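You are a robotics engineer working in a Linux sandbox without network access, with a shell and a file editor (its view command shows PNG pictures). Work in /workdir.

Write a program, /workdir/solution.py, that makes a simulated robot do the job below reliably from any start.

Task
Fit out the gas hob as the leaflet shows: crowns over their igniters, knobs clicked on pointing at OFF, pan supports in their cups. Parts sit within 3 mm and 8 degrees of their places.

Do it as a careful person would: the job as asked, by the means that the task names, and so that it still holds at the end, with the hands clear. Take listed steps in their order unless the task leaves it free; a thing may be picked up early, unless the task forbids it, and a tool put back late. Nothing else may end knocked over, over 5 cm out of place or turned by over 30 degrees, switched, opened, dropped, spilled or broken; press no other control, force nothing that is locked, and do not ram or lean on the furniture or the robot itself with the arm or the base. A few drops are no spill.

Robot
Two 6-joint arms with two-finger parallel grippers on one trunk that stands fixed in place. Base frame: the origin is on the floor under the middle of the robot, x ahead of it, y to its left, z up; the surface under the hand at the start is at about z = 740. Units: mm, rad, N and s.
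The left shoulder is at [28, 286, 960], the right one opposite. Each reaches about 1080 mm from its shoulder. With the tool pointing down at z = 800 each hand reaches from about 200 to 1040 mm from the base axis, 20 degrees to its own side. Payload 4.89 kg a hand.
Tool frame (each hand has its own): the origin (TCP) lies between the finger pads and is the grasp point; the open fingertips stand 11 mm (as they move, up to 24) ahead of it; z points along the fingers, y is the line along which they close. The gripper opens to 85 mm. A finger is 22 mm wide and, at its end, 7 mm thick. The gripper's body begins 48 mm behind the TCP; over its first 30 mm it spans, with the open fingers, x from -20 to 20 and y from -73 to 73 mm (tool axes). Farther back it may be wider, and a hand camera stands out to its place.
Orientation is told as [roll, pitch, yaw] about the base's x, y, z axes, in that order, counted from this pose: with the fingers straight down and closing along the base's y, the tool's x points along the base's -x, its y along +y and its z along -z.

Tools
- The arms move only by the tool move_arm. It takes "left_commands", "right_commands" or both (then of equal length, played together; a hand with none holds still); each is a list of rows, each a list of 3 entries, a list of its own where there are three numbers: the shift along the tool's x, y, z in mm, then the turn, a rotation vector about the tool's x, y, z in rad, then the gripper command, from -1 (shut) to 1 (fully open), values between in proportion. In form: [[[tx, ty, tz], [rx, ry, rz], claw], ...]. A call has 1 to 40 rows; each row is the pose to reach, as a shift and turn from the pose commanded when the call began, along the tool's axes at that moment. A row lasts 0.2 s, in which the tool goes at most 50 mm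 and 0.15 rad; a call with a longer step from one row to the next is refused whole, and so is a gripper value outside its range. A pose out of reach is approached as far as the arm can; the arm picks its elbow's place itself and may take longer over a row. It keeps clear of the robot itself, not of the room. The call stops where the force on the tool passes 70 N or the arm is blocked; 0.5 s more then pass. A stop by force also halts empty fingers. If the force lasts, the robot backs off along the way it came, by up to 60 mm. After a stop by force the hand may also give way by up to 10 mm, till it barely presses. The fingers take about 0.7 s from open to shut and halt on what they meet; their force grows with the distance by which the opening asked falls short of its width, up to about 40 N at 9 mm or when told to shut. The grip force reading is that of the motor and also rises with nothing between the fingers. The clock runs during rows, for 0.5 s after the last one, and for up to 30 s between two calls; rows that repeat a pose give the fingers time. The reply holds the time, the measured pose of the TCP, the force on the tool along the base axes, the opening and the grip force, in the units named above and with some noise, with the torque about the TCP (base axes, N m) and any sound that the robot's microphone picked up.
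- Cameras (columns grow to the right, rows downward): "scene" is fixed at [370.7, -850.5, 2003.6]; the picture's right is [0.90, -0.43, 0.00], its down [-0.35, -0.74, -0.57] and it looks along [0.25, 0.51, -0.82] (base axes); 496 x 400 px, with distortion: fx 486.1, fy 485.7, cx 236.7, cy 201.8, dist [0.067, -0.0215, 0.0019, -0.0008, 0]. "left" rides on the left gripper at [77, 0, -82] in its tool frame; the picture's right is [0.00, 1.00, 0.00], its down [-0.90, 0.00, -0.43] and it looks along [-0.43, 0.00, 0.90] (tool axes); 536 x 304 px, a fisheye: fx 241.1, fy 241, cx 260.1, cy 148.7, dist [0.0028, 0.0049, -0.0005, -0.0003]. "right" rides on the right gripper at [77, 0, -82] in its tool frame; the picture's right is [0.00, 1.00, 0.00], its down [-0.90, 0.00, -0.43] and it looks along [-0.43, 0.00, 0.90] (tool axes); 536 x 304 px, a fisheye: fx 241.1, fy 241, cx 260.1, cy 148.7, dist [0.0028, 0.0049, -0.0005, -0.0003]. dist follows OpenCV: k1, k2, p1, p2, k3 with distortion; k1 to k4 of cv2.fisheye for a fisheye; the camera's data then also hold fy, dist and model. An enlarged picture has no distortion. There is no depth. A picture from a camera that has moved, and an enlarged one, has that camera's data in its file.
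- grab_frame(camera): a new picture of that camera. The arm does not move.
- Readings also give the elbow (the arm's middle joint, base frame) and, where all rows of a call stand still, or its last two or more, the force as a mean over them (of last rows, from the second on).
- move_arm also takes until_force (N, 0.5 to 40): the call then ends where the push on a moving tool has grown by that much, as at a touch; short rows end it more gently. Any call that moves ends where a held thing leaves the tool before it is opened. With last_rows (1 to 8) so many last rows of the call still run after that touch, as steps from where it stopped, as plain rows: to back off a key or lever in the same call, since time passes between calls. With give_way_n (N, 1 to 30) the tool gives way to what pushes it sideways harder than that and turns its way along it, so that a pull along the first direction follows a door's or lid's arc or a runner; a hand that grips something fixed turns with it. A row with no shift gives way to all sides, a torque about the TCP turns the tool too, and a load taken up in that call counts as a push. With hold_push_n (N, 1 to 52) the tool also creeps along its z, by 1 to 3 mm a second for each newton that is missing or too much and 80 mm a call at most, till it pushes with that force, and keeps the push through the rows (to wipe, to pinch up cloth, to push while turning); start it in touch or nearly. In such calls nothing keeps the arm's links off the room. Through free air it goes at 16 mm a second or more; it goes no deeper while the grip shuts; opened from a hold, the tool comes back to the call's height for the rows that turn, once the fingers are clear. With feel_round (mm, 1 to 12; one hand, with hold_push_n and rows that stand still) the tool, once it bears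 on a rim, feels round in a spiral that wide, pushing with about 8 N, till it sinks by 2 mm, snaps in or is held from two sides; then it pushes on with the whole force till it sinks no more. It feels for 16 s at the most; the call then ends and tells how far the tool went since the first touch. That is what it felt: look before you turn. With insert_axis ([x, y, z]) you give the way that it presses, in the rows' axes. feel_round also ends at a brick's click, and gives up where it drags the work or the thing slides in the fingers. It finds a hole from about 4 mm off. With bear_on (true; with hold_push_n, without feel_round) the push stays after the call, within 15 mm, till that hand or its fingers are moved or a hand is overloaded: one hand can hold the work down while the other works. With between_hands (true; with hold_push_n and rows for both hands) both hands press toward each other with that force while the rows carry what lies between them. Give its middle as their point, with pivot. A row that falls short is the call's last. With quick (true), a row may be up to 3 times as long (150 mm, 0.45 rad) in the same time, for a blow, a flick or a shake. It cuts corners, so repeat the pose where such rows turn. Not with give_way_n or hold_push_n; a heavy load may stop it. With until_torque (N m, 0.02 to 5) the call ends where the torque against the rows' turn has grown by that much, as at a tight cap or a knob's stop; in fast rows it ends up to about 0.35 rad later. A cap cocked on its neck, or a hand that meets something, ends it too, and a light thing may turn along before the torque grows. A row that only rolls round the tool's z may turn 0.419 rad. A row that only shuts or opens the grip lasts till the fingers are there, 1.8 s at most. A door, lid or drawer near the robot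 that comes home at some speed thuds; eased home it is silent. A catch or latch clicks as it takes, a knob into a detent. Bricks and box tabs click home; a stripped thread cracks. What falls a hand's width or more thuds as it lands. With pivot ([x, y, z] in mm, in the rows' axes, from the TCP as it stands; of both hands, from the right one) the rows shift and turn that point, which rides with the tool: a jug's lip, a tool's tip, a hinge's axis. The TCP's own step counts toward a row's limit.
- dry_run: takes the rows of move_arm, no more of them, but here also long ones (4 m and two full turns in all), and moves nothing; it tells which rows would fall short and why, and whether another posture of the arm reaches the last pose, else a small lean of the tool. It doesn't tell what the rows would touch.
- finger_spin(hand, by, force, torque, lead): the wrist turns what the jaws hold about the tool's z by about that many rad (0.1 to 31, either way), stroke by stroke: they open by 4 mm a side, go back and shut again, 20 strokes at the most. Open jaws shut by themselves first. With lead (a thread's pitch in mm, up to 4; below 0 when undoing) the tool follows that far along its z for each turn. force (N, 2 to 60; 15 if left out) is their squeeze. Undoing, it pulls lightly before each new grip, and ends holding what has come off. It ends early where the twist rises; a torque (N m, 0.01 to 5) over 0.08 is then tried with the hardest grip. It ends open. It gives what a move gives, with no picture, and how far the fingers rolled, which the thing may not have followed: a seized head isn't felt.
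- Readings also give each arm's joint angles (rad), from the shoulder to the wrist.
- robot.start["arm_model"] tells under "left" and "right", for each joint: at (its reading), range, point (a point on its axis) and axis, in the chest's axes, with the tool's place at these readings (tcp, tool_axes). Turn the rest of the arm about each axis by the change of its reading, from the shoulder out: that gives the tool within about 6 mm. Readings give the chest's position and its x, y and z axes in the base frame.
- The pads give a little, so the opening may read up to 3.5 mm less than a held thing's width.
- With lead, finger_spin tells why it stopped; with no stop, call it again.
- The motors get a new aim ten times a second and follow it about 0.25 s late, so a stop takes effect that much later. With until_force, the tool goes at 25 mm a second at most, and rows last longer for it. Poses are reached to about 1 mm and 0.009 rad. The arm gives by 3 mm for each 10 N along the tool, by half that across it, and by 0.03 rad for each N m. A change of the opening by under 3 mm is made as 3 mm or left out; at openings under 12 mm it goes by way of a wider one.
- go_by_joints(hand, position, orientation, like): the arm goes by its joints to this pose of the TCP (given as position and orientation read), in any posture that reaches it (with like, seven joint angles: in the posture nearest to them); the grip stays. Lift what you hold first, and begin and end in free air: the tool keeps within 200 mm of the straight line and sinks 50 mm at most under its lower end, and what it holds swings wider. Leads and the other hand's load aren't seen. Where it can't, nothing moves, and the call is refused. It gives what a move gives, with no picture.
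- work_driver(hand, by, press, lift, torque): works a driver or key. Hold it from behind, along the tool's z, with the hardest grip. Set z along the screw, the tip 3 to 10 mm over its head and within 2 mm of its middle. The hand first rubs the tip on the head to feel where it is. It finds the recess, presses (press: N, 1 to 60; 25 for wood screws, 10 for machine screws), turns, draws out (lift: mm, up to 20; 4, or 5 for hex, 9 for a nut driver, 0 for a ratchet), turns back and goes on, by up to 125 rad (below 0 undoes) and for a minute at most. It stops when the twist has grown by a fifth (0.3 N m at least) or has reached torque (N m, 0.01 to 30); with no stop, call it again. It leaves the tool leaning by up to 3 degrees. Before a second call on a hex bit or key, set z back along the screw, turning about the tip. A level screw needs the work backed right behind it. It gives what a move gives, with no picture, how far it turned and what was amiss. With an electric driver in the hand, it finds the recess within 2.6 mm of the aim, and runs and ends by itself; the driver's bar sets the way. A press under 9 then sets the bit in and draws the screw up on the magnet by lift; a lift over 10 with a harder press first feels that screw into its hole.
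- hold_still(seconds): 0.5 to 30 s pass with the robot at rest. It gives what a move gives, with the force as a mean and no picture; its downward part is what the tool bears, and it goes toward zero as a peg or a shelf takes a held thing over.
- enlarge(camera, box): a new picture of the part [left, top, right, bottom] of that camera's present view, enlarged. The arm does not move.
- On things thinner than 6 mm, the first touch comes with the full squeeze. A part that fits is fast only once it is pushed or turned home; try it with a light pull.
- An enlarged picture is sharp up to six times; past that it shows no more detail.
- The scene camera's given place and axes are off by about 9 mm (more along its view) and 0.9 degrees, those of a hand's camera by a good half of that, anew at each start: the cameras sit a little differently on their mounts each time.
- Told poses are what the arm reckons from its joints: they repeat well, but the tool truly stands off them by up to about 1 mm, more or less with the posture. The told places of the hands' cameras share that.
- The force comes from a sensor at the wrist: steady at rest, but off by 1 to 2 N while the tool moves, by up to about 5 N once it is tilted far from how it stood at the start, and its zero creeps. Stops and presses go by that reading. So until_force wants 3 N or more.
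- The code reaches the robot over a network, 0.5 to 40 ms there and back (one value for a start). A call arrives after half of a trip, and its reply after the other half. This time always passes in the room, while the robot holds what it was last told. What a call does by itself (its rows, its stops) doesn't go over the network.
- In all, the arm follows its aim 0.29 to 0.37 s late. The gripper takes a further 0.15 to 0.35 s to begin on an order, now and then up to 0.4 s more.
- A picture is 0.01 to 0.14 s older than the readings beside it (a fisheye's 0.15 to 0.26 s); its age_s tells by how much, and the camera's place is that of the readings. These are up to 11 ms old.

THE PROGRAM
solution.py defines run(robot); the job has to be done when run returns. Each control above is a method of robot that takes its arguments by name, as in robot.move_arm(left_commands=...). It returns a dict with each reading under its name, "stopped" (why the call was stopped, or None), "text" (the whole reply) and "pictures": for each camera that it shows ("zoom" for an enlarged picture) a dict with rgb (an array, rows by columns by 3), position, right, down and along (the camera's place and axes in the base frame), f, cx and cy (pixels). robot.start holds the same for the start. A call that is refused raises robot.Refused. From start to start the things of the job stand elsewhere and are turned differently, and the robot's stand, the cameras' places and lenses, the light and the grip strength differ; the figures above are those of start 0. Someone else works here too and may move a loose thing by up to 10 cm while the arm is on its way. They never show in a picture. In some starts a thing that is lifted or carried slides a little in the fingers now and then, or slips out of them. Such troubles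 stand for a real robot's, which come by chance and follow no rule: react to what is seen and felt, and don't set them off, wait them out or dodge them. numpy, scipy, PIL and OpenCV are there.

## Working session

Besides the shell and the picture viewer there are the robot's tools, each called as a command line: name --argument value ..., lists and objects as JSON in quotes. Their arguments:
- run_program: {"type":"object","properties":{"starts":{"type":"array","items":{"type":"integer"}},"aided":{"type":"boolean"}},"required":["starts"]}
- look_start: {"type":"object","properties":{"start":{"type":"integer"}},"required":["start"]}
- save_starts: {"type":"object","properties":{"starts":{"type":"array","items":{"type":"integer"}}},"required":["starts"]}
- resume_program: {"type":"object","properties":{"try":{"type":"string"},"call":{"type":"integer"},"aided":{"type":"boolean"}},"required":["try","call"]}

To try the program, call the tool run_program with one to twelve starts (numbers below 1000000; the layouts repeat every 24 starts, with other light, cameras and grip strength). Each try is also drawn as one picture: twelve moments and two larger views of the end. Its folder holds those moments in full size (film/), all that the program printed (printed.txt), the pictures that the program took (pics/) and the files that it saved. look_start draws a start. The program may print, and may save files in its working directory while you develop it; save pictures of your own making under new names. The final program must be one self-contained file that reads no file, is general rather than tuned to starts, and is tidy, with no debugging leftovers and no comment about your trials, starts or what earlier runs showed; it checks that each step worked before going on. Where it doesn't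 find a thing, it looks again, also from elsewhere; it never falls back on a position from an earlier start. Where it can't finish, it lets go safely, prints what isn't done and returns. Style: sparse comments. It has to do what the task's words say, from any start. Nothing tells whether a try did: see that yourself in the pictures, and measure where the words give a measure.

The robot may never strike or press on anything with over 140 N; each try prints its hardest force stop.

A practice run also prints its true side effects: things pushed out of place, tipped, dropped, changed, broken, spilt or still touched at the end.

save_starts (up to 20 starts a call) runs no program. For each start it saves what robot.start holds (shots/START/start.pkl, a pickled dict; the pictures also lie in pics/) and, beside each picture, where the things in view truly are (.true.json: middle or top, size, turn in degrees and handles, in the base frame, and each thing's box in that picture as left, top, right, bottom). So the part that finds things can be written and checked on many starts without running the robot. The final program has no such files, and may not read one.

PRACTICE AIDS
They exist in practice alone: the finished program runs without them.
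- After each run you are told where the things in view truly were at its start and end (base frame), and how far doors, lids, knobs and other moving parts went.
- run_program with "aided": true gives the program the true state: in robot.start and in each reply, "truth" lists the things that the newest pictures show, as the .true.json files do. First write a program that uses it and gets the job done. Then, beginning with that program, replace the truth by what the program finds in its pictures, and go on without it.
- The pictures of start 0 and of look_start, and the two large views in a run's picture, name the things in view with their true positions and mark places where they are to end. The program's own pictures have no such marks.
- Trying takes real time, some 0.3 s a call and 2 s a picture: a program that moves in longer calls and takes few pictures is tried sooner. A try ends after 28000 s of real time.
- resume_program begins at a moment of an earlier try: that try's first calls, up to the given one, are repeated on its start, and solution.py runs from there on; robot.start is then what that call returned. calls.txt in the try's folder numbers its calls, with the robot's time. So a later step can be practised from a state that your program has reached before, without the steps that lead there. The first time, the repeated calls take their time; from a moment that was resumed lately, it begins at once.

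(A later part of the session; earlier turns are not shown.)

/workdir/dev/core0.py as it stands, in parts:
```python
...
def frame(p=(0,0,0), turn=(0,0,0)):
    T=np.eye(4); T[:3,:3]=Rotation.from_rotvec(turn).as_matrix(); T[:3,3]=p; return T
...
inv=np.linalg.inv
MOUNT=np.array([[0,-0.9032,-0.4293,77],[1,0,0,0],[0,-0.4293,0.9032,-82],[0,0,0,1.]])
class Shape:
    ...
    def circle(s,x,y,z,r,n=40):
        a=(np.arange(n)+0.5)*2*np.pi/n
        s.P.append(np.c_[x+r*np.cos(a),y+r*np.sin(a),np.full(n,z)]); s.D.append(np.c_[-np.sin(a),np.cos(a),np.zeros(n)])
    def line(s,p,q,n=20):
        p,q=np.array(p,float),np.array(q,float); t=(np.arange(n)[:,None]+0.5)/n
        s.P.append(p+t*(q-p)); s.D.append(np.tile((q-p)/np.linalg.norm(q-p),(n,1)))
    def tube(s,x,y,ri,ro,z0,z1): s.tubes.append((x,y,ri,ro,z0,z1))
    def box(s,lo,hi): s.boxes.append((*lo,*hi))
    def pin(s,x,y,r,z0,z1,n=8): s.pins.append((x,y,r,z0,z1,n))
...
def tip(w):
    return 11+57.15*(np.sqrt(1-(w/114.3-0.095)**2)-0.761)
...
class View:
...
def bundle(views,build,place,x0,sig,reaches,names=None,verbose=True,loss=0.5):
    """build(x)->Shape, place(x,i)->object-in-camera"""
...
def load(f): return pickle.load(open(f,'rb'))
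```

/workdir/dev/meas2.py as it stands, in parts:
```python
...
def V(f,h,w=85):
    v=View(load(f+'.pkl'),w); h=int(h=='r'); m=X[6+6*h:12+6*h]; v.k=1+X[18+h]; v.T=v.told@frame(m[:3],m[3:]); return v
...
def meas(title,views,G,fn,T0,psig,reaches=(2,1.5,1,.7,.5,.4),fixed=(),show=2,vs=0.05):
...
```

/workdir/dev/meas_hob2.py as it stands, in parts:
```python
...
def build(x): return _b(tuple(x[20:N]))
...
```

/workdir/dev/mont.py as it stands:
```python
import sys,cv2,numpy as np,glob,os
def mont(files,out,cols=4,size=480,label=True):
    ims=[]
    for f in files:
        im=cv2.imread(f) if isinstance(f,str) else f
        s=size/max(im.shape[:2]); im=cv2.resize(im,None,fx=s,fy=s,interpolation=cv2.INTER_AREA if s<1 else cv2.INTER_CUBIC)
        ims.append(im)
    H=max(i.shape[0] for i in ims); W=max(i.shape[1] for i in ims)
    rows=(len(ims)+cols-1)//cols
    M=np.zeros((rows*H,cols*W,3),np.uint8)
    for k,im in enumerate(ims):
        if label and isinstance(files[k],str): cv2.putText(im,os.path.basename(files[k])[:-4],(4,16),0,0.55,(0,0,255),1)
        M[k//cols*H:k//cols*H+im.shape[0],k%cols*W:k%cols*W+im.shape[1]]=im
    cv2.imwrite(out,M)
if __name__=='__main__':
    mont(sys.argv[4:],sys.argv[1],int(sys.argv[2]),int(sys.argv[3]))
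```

View /workdir/v/a.png

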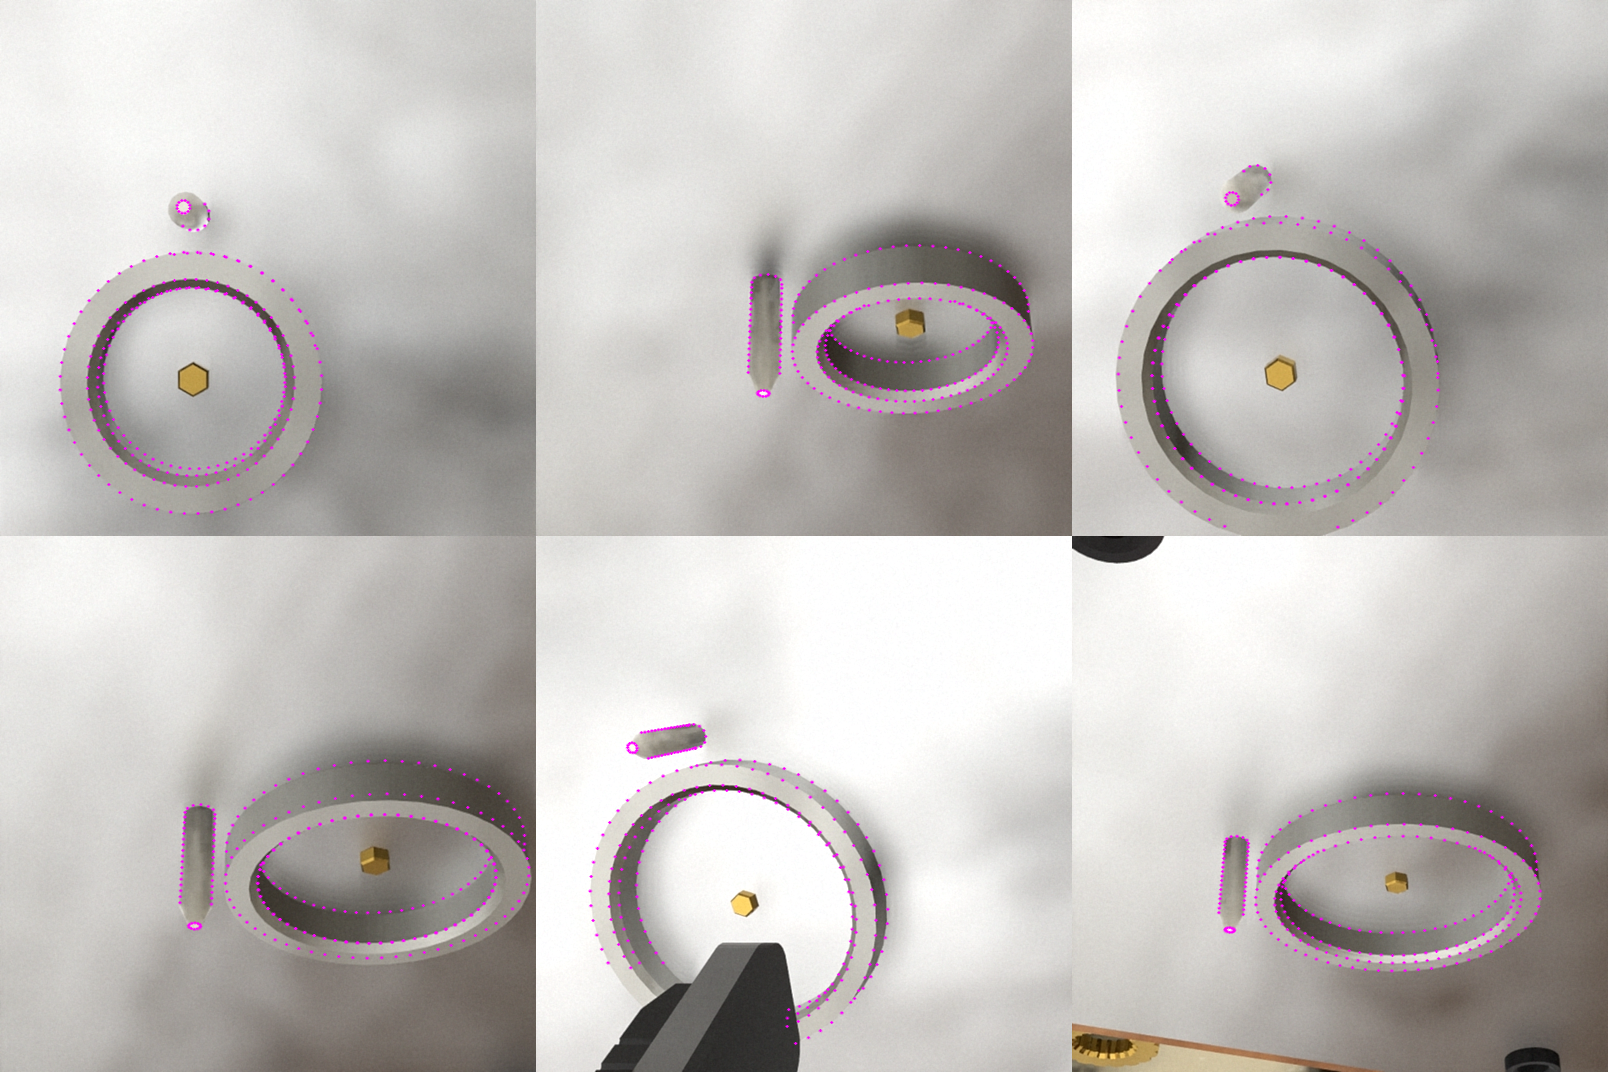

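```bash
cd /workdir; cat > dev/meas3.py <<'EOF'
import sys; sys.path.insert(0,'dev')
from meas2 import *
def crown(g):
    s=Shape(); R=g['R']
    s.tube(0,0,g['ri'],g['rs'],0,g['z1']); s.tube(0,0,g['ri'],g['rb'],g['z1'],g['z2']); s.tube(0,0,g['rt'],R,g['z2'],g['h'])
    s.circle(0,0,g['h'],R,90); s.circle(0,0,g['z1'],g['rb'],60); s.circle(0,0,g['z2'],g['ri'],60); s.circle(0,0,0,g['ri'],60)
    e=g['e']; s.tube(e,0,g['ei'],g['eo'],g['e0'],g['e1']); s.circle(e,0,g['e1'],g['eo'],30); s.circle(e,0,g['e1'],g['ei'],24); s.circle(e,0,g['e0'],g['eo'],30)
    return s
for nm,c,R,yaw in (('S',(748,-269),20.5,-154+270),('M',(729,-361),26,98+270),('L',(570,-496),32,23+270)):
    views=[V(A+f'cr{nm}{k}','r') for k in (0,1)]; a=np.radians(yaw)
    meas('crown'+nm,views,dict(R=R,rb=R,rs=R-5,ri=R-10.5,rt=R-9,z1=6,z2=12,h=20,e=R+8.3,ei=3.5,eo=6.5,e0=6,e1=12),crown,frame((c[0]-7.3*np.cos(a),c[1]-7.3*np.sin(a),740),(0,0,a)),[4,4,1e-3,.1],fixed=('rs','rt'),show=2 if nm!='M' else 0)
def cap(g):
    s=Shape(True); s.tube(0,0,0,g['R'],g['z1'],g['h']); s.circle(0,0,g['h'],g['R'],60); s.circle(0,0,g['z1'],g['R'],60); return s
for nm,c,R in (('S',(867,-317),23),('L',(895,-519),35)):
    meas('cap'+nm,[V(A+f'cap{nm}{k}','r') for k in (0,1)],dict(R=R,z1=8,h=14),cap,frame((*c,740)),[4,4,1e-3,1e-5],show=0)
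def bez(g):
    s=Shape(); s.tube(0,0,g['ri'],g['R'],0,g['h']-1); s.tube(0,0,g['rc'],g['R'],0,g['h']); s.circle(0,0,g['h'],g['R'],60); s.circle(0,0,0,g['R'],60); s.circle(0,0,g['h'],g['rc'],40); s.circle(0,0,g['h']-g['c'],g['ri'],40); s.circle(0,0,0,g['ri'],40); return s
for nm,c in (('',(852,-393)),('2',(739,-475))):
    meas('bez'+nm,[V(A+f'bez{nm}{k}','r') for k in (0,1)],dict(R=20.5,h=8,ri=9.4,rc=10.3,c=1),bez,frame((*c,740)),[4,4,1e-3,1e-5],show=2 if nm else 0)
def knob(g):
    s=Shape(True); s.tube(0,0,0,g['R'],0,g['z1']); s.circle(0,0,0,g['R'],60); s.circle(0,0,g['z1'],g['R'],60)
    l,w,h=g['l'],g['w'],g['h']; s.box((-l,-w,0),(l,w,h))
    for a in (-1,1):
        s.line((2-l,a*w,h),(l-2,a*w,h)); s.line((a*l,2-w,h),(a*l,w-2,h),8)
        for b in (-1,1): s.line((a*l,b*w,g['z1']),(a*l,b*w,h-2),8)
    return s
kv=[V(A+f'knob{k}','l') for k in (0,1,2)]
x=meas('knob',kv,dict(R=17.5,z1=12,l=16,w=5.5,h=27.5),knob,frame((866,382,740),(0,0,np.radians(-12))),[4,4,1e-3,.1],show=3)
def mark(g):
    s=Shape(); a,b,w,h=g['a'],g['b'],g['w'],g['h']
    s.line((a,w,h),(b,w,h)); s.line((a,-w,h),(b,-w,h)); s.line((a,-w,h),(a,w,h),5); s.line((b,-w,h),(b,w,h),5); return s
meas('mark',kv,dict(a=5.5,b=14.5,w=1.2,h=28),mark,frame((866,382,740),(0,0,np.radians(-12)))@frame(x[:3],(0,0,x[3])),[1e-3]*4,show=0)
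def spin(g):
    s=Shape(); s.tube(0,0,0,g['R'],0,g['H']); s.tube(0,0,0,g['Rc'],0,g['Hc']); s.circle(0,0,0,g['R']); s.circle(0,0,g['H'],g['R']); s.circle(0,0,g['Hc'],g['Rc'])
    s.tube(0,0,0,g['r'],0,g['h']-1.2); s.pin(0,0,g['r'],10,g['h']-2,20); s.circle(0,0,g['h'],g['rt']); s.circle(0,0,g['h']-g['c'],g['r']); return s
meas('spin',[V(A+f'spin{k}','l') for k in (0,1)],dict(R=8.9,H=6.1,Rc=7.5,Hc=7.5,r=3,h=27,rt=2,c=1),spin,HOB@frame((-175.37,0,0)),[1,1,1e-3,1e-5],show=2)
def sq(g):
    s=Shape(True); a,w,z0,z1=g['a'],g['w'],g['z0'],g['z1']; i,o,v,y0,y1=g['i'],g['o'],g['v'],g['y0'],g['y1']
    def bar(lo,hi):
        s.box(lo,hi)
        for z in (lo[2],hi[2]):
            for k in (0,1):
                for e in (lo,hi):
                    p,q=[lo[0],lo[1],z],[hi[0],hi[1],z]; p[k]=q[k]=e[k]; s.line(p,q,30 if hi[1-k]-lo[1-k]>20 else 3)
    for b in (-1,1):
        bar((b*a-w,-a-w,z0),(b*a+w,a+w,z1)); bar((-a-w,b*a-w,z0),(a+w,b*a+w,z1))
        bar((min(b*i,b*o),-v,y0),(max(b*i,b*o),v,y1)); bar((-v,min(b*i,b*o),y0),(v,max(b*i,b*o),y1))
        for c in (-1,1): s.tube(b*g['f'],c*g['f'],0,g['r'],0,z0); s.pin(b*g['f'],c*g['f'],g['r'],3,z0-2,10)
    return s
meas('sq',[V(A+f'sq{k}','r') for k in (0,1)],dict(a=86,w=4.3,z0=32,z1=40,i=26,o=90,v=3,y0=37,y1=47,f=86,r=4),sq,frame((574,-338,740),(0,0,np.radians(-1))),[4,4,1e-3,.1],reaches=(3,2,1.5,1,1,1))
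mont(out,'v/a.png',5,390)
EOF
time python3 dev/meas3.py
```

```text
== crownS
dx=0.05825 dy=0.4512 dz=8.452e-05 yaw=-0.002283 R=20.52 rb=20.93 rs=15.50 ri=10.86 rt=11.50 z1=7.04 z2=12.78 h=19.86 e=28.58 ei=3.58 eo=6.70 e0=7.21 e1=11.99
== crownM
dx=-1.02 dy=-0.05576 dz=0.000295 yaw=-0.009515 R=26.46 rb=26.88 rs=21.00 ri=16.89 rt=17.00 z1=7.29 z2=12.62 h=20.02 e=34.49 ei=3.58 eo=6.70 e0=8.12 e1=11.87
== crownL
dx=0.685 dy=-0.7079 dz=0.0002059 yaw=-0.01056 R=32.52 rb=32.94 rs=27.00 ri=21.47 rt=23.00 z1=6.94 z2=12.73 h=19.74 e=40.39 ei=3.61 eo=6.69 e0=7.15 e1=11.86
== capS
dx=-0.04056 dy=-1.01 dz=-0.0001578 yaw=9.436e-14 R=23.16 z1=7.94 h=11.55
== capL
dx=-0.6886 dy=-0.5103 dz=-0.000151 yaw=1.428e-13 R=35.14 z1=9.21 h=12.64
== bez
dx=-0.02257 dy=-0.3651 dz=0.000382 yaw=-2.908e-13 R=21.05 h=7.70 ri=10.41 rc=10.43 c=0.002083
== bez2
dx=-0.1601 dy=0.3158 dz=0.0003904 yaw=-2.497e-13 R=21.05 h=7.66 ri=9.41 rc=10.40 c=0.9769
== knob
dx=-0.9182 dy=-0.8443 dz=0.0001862 yaw=-0.007741 R=17.76 z1=12.27 l=16.52 w=5.42 h=27.52
== mark
dx=2.595e-05 dy=-4.229e-05 dz=0.0002465 yaw=-0.0002808 a=5.39 b=14.46 w=1.29 h=28.19
== spin
dx=-0.05982 dy=0.0477 dz=-3.596e-05 yaw=-1.764e-14 R=8.96 H=6.37 Rc=8.96 Hc=6.37 r=2.96 h=25.85 rt=1.88 c=-0.6409
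== sq
dx=-1.20 dy=-0.4045 dz=-3.94e-05 yaw=-0.004315 a=85.83 w=3.66 z0=31.29 z1=39.07 i=26.21 o=88.46 v=3.01 y0=36.45 y1=46.78 f=85.73 r=4.38
real	0m2.278s
user	0m2.341s
sys	0m0.127s
```

View /workdir/v/a.png

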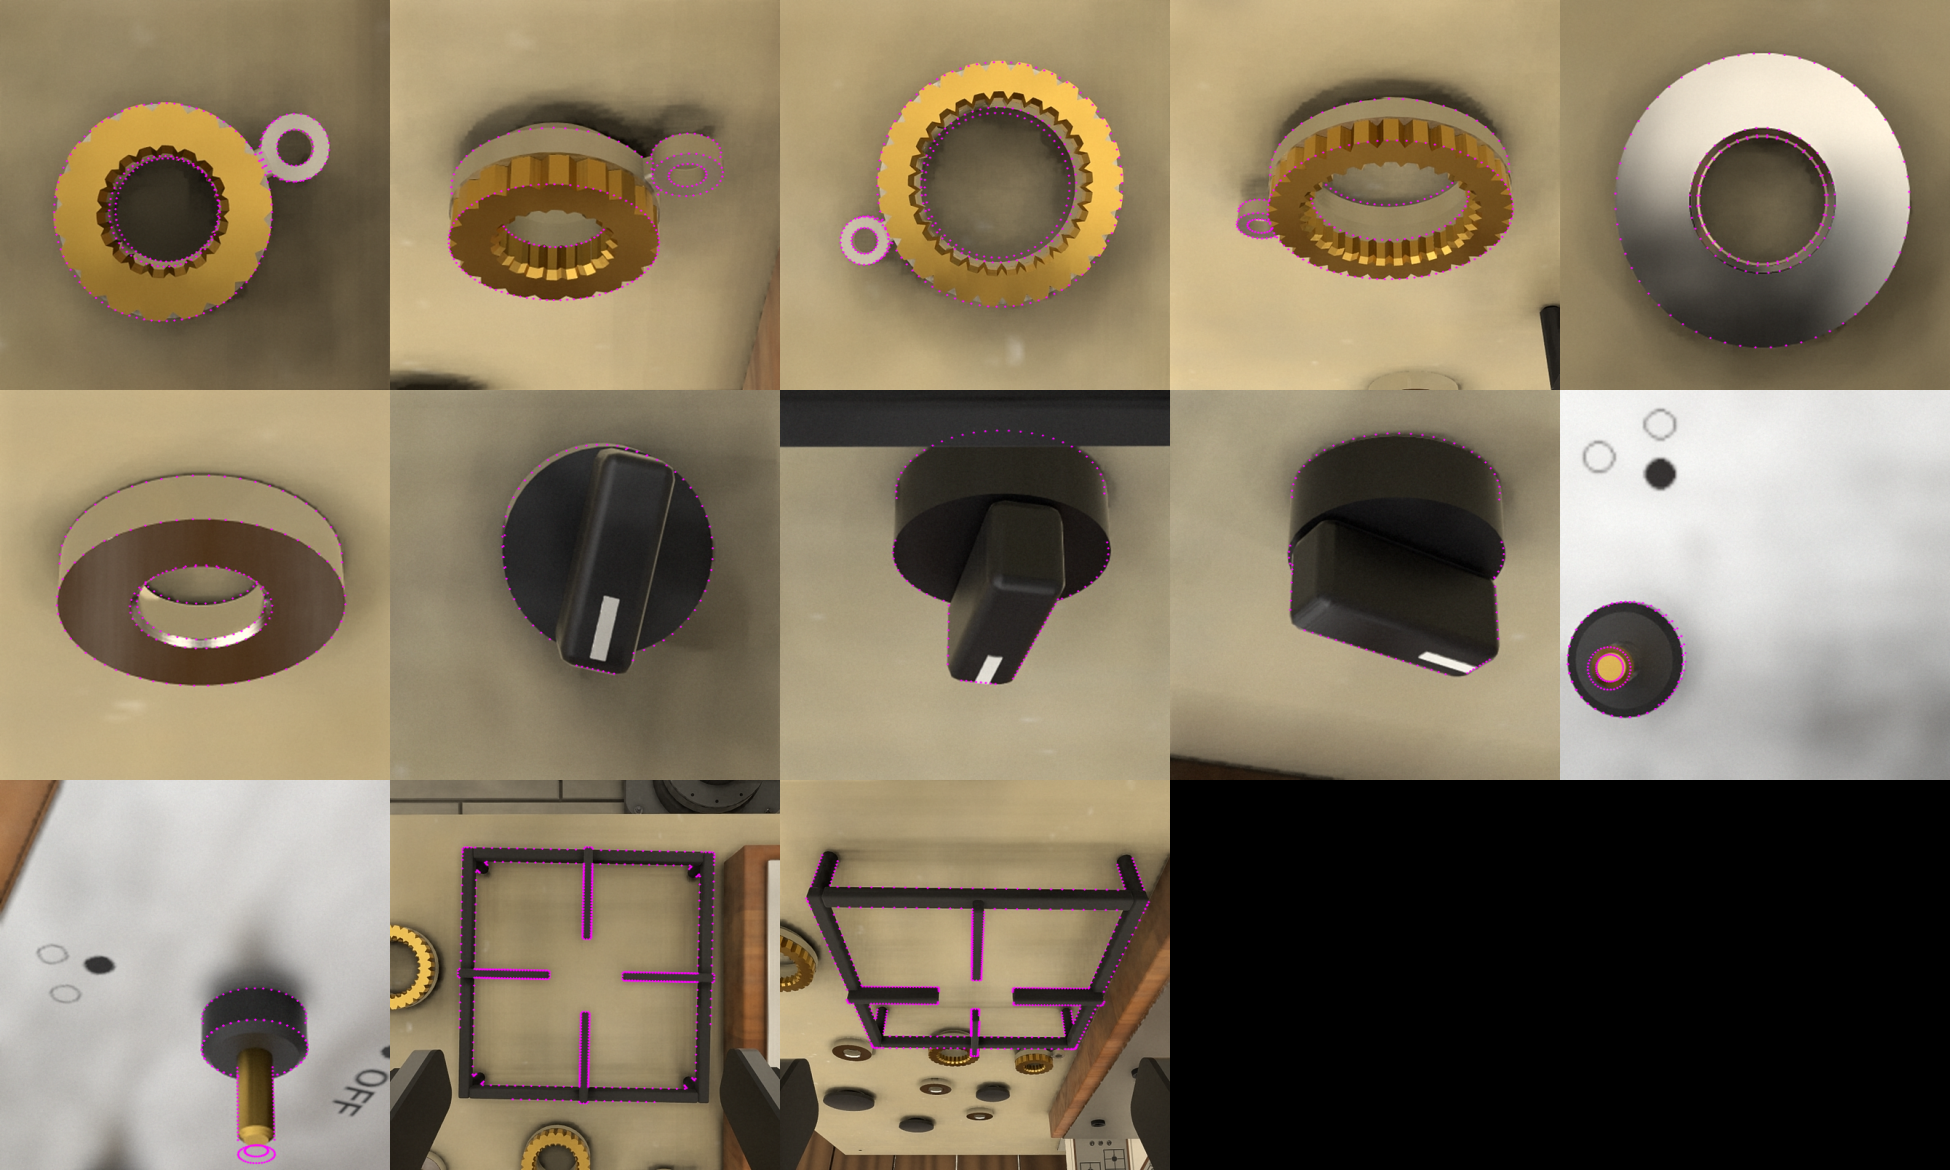

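```bash
cd /workdir; cat > dev/meas4.py <<'EOF'
import sys; sys.path.insert(0,'dev')
from core0 import *
import meas_hob2 as m
from mont import mont
X=np.load('dev/xhob2.npy'); sh=m.build(X); print(X[:20].round(4))
D='runs/006_start0/'
for h,ks in (('left',range(9)),('right',range(9)),('left',(0,2,5,7)),('right',(0,2,5,7)),('left',(1,2,4,8)),('right',(1,2,4,8))):
    views=[View(load(D+f'{h}{k}f.pkl')) for k in ks]; n=len(views)
    def place(x,i):
        views[i].k=1+x[12]; return inv(views[i].told@frame(x[6:9],x[9:12]))@frame(x[:3]+x[13+3*i:][:3],x[3:6])
    x0=list(X[:6])+[0]*(7+3*n)
    x=bundle(views,lambda x:sh,place,x0,[10,10,10,3e-3,3e-3,.1]+[4]*3+[.01]*3+[.005]+[0.08]*3*n,[12,10,8,5,3,2,1,1],verbose=False)
    print(h,n,x[:13].round(4).tolist(),'spread',x[13:].std().round(2))
EOF
python3 dev/meas4.py
cat > dev/meas5.py <<'EOF'
import sys; sys.path.insert(0,'dev')
from meas2 import *
ims=[]
def fing(g):
    s=Shape(); w,t,a,d,L=g['w'],g['t'],g['a'],g['d'],g['L']
    for b in (-1,1):
        s.box((-a,min(b*w/2,b*(w/2+d)),t-L),(a,max(b*w/2,b*(w/2+d)),t))
        s.line((a,b*w/2,t),(a,b*w/2,t-L),30); s.line((a,b*(w/2+d),t),(a,b*(w/2+d),t-L),30); s.line((a,b*w/2,t),(a,b*(w/2+d),t),10); s.line((a,b*w/2,t),(-a,b*w/2,t),20);s.line((-a,b*w/2,t),(-a,b*w/2,t-L),20); s.line((a,b*w/2,t-L),(a,b*(w/2+d),t-L),10)
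    return s
for k,w in enumerate((85,64.4,42.1,21.1)):
    v=V(B+f'fingz{k}','r',None); tool=v.told@inv(MOUNT); print(w,tip(w))
    x=meas('fing',[v],dict(w=w,t=tip(w),a=11,d=7,L=37.5),fing,tool,[1e-3,1,1e-3,1e-4],fixed=('a',),show=1,vs=1e-3,reaches=(1.5,1,1,.7,.5,.4))
mont(out,'v/a.png',4,480)
EOF
python3 dev/meas5.py
```

```text
[ 7.144655e+02  1.445010e+01  7.824457e+02 -2.000000e-04  1.500000e-03
 -6.000000e-04 -4.269200e+00  5.669800e+00  2.563400e+00  5.900000e-03
 -3.100000e-03 -3.800000e-03  5.329000e-01 -2.732000e-01  1.103690e+01
 -1.300000e-03 -2.200000e-03  4.000000e-03 -2.900000e-03  3.800000e-03]
left 9 [713.8377, 14.4557, 782.3934, -0.0007, 0.0023, -0.001, -3.8117, 5.4129, 1.5016, 0.0035, -0.0029, -0.0036, -0.0002] spread 0.03
right 9 [714.9994, 14.6187, 782.985, -0.0008, 0.0031, 0.0007, 1.0161, 0.8671, 10.6247, -0.0007, -0.0019, 0.0023, 0.0016] spread 0.04
left 4 [713.8304, 14.3682, 782.4622, -0.0007, 0.0028, 0.0013, -3.5401, 5.3255, 1.7762, 0.0035, -0.0031, -0.0065, -0.0009] spread 0.01
right 4 [715.0297, 14.6208, 783.188, -0.0007, 0.0033, 0.0035, 1.1757, 1.0356, 11.0106, -0.0006, -0.002, -0.0008, 0.0002] spread 0.04
left 4 [713.9685, 14.5125, 782.0706, -0.0003, 0.0026, -0.0011, -3.7107, 5.4657, 1.6495, 0.0037, -0.0031, -0.0037, 0.0] spread 0.02
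right 4 [714.9435, 14.5377, 782.8585, -0.0001, 0.0031, -0.0017, 1.3921, 1.2815, 10.6046, 0.0013, -0.003, 0.0047, 0.0017] spread 0.02
85 11.00461984532519
== fing
dx=0.000357 dy=-0.1155 dz=-0.0002035 yaw=-2.22e-06 w=86.34 t=11.68 a=11.00 d=6.83 L=37.50
64.4 18.000923085163578
== fing
dx=0.000275 dy=-0.124 dz=4.712e-05 yaw=-3.081e-06 w=65.07 t=18.77 a=11.00 d=6.83 L=37.83
42.1 22.482613464379078
== fing
dx=0.0001265 dy=-0.1227 dz=-4.479e-05 yaw=1.979e-05 w=42.87 t=23.38 a=11.00 d=6.75 L=38.03
21.1 24.42897315023133
== fing
dx=3.181e-05 dy=-0.1295 dz=8.428e-06 yaw=3.089e-06 w=21.56 t=24.92 a=11.00 d=6.73 L=37.63
```

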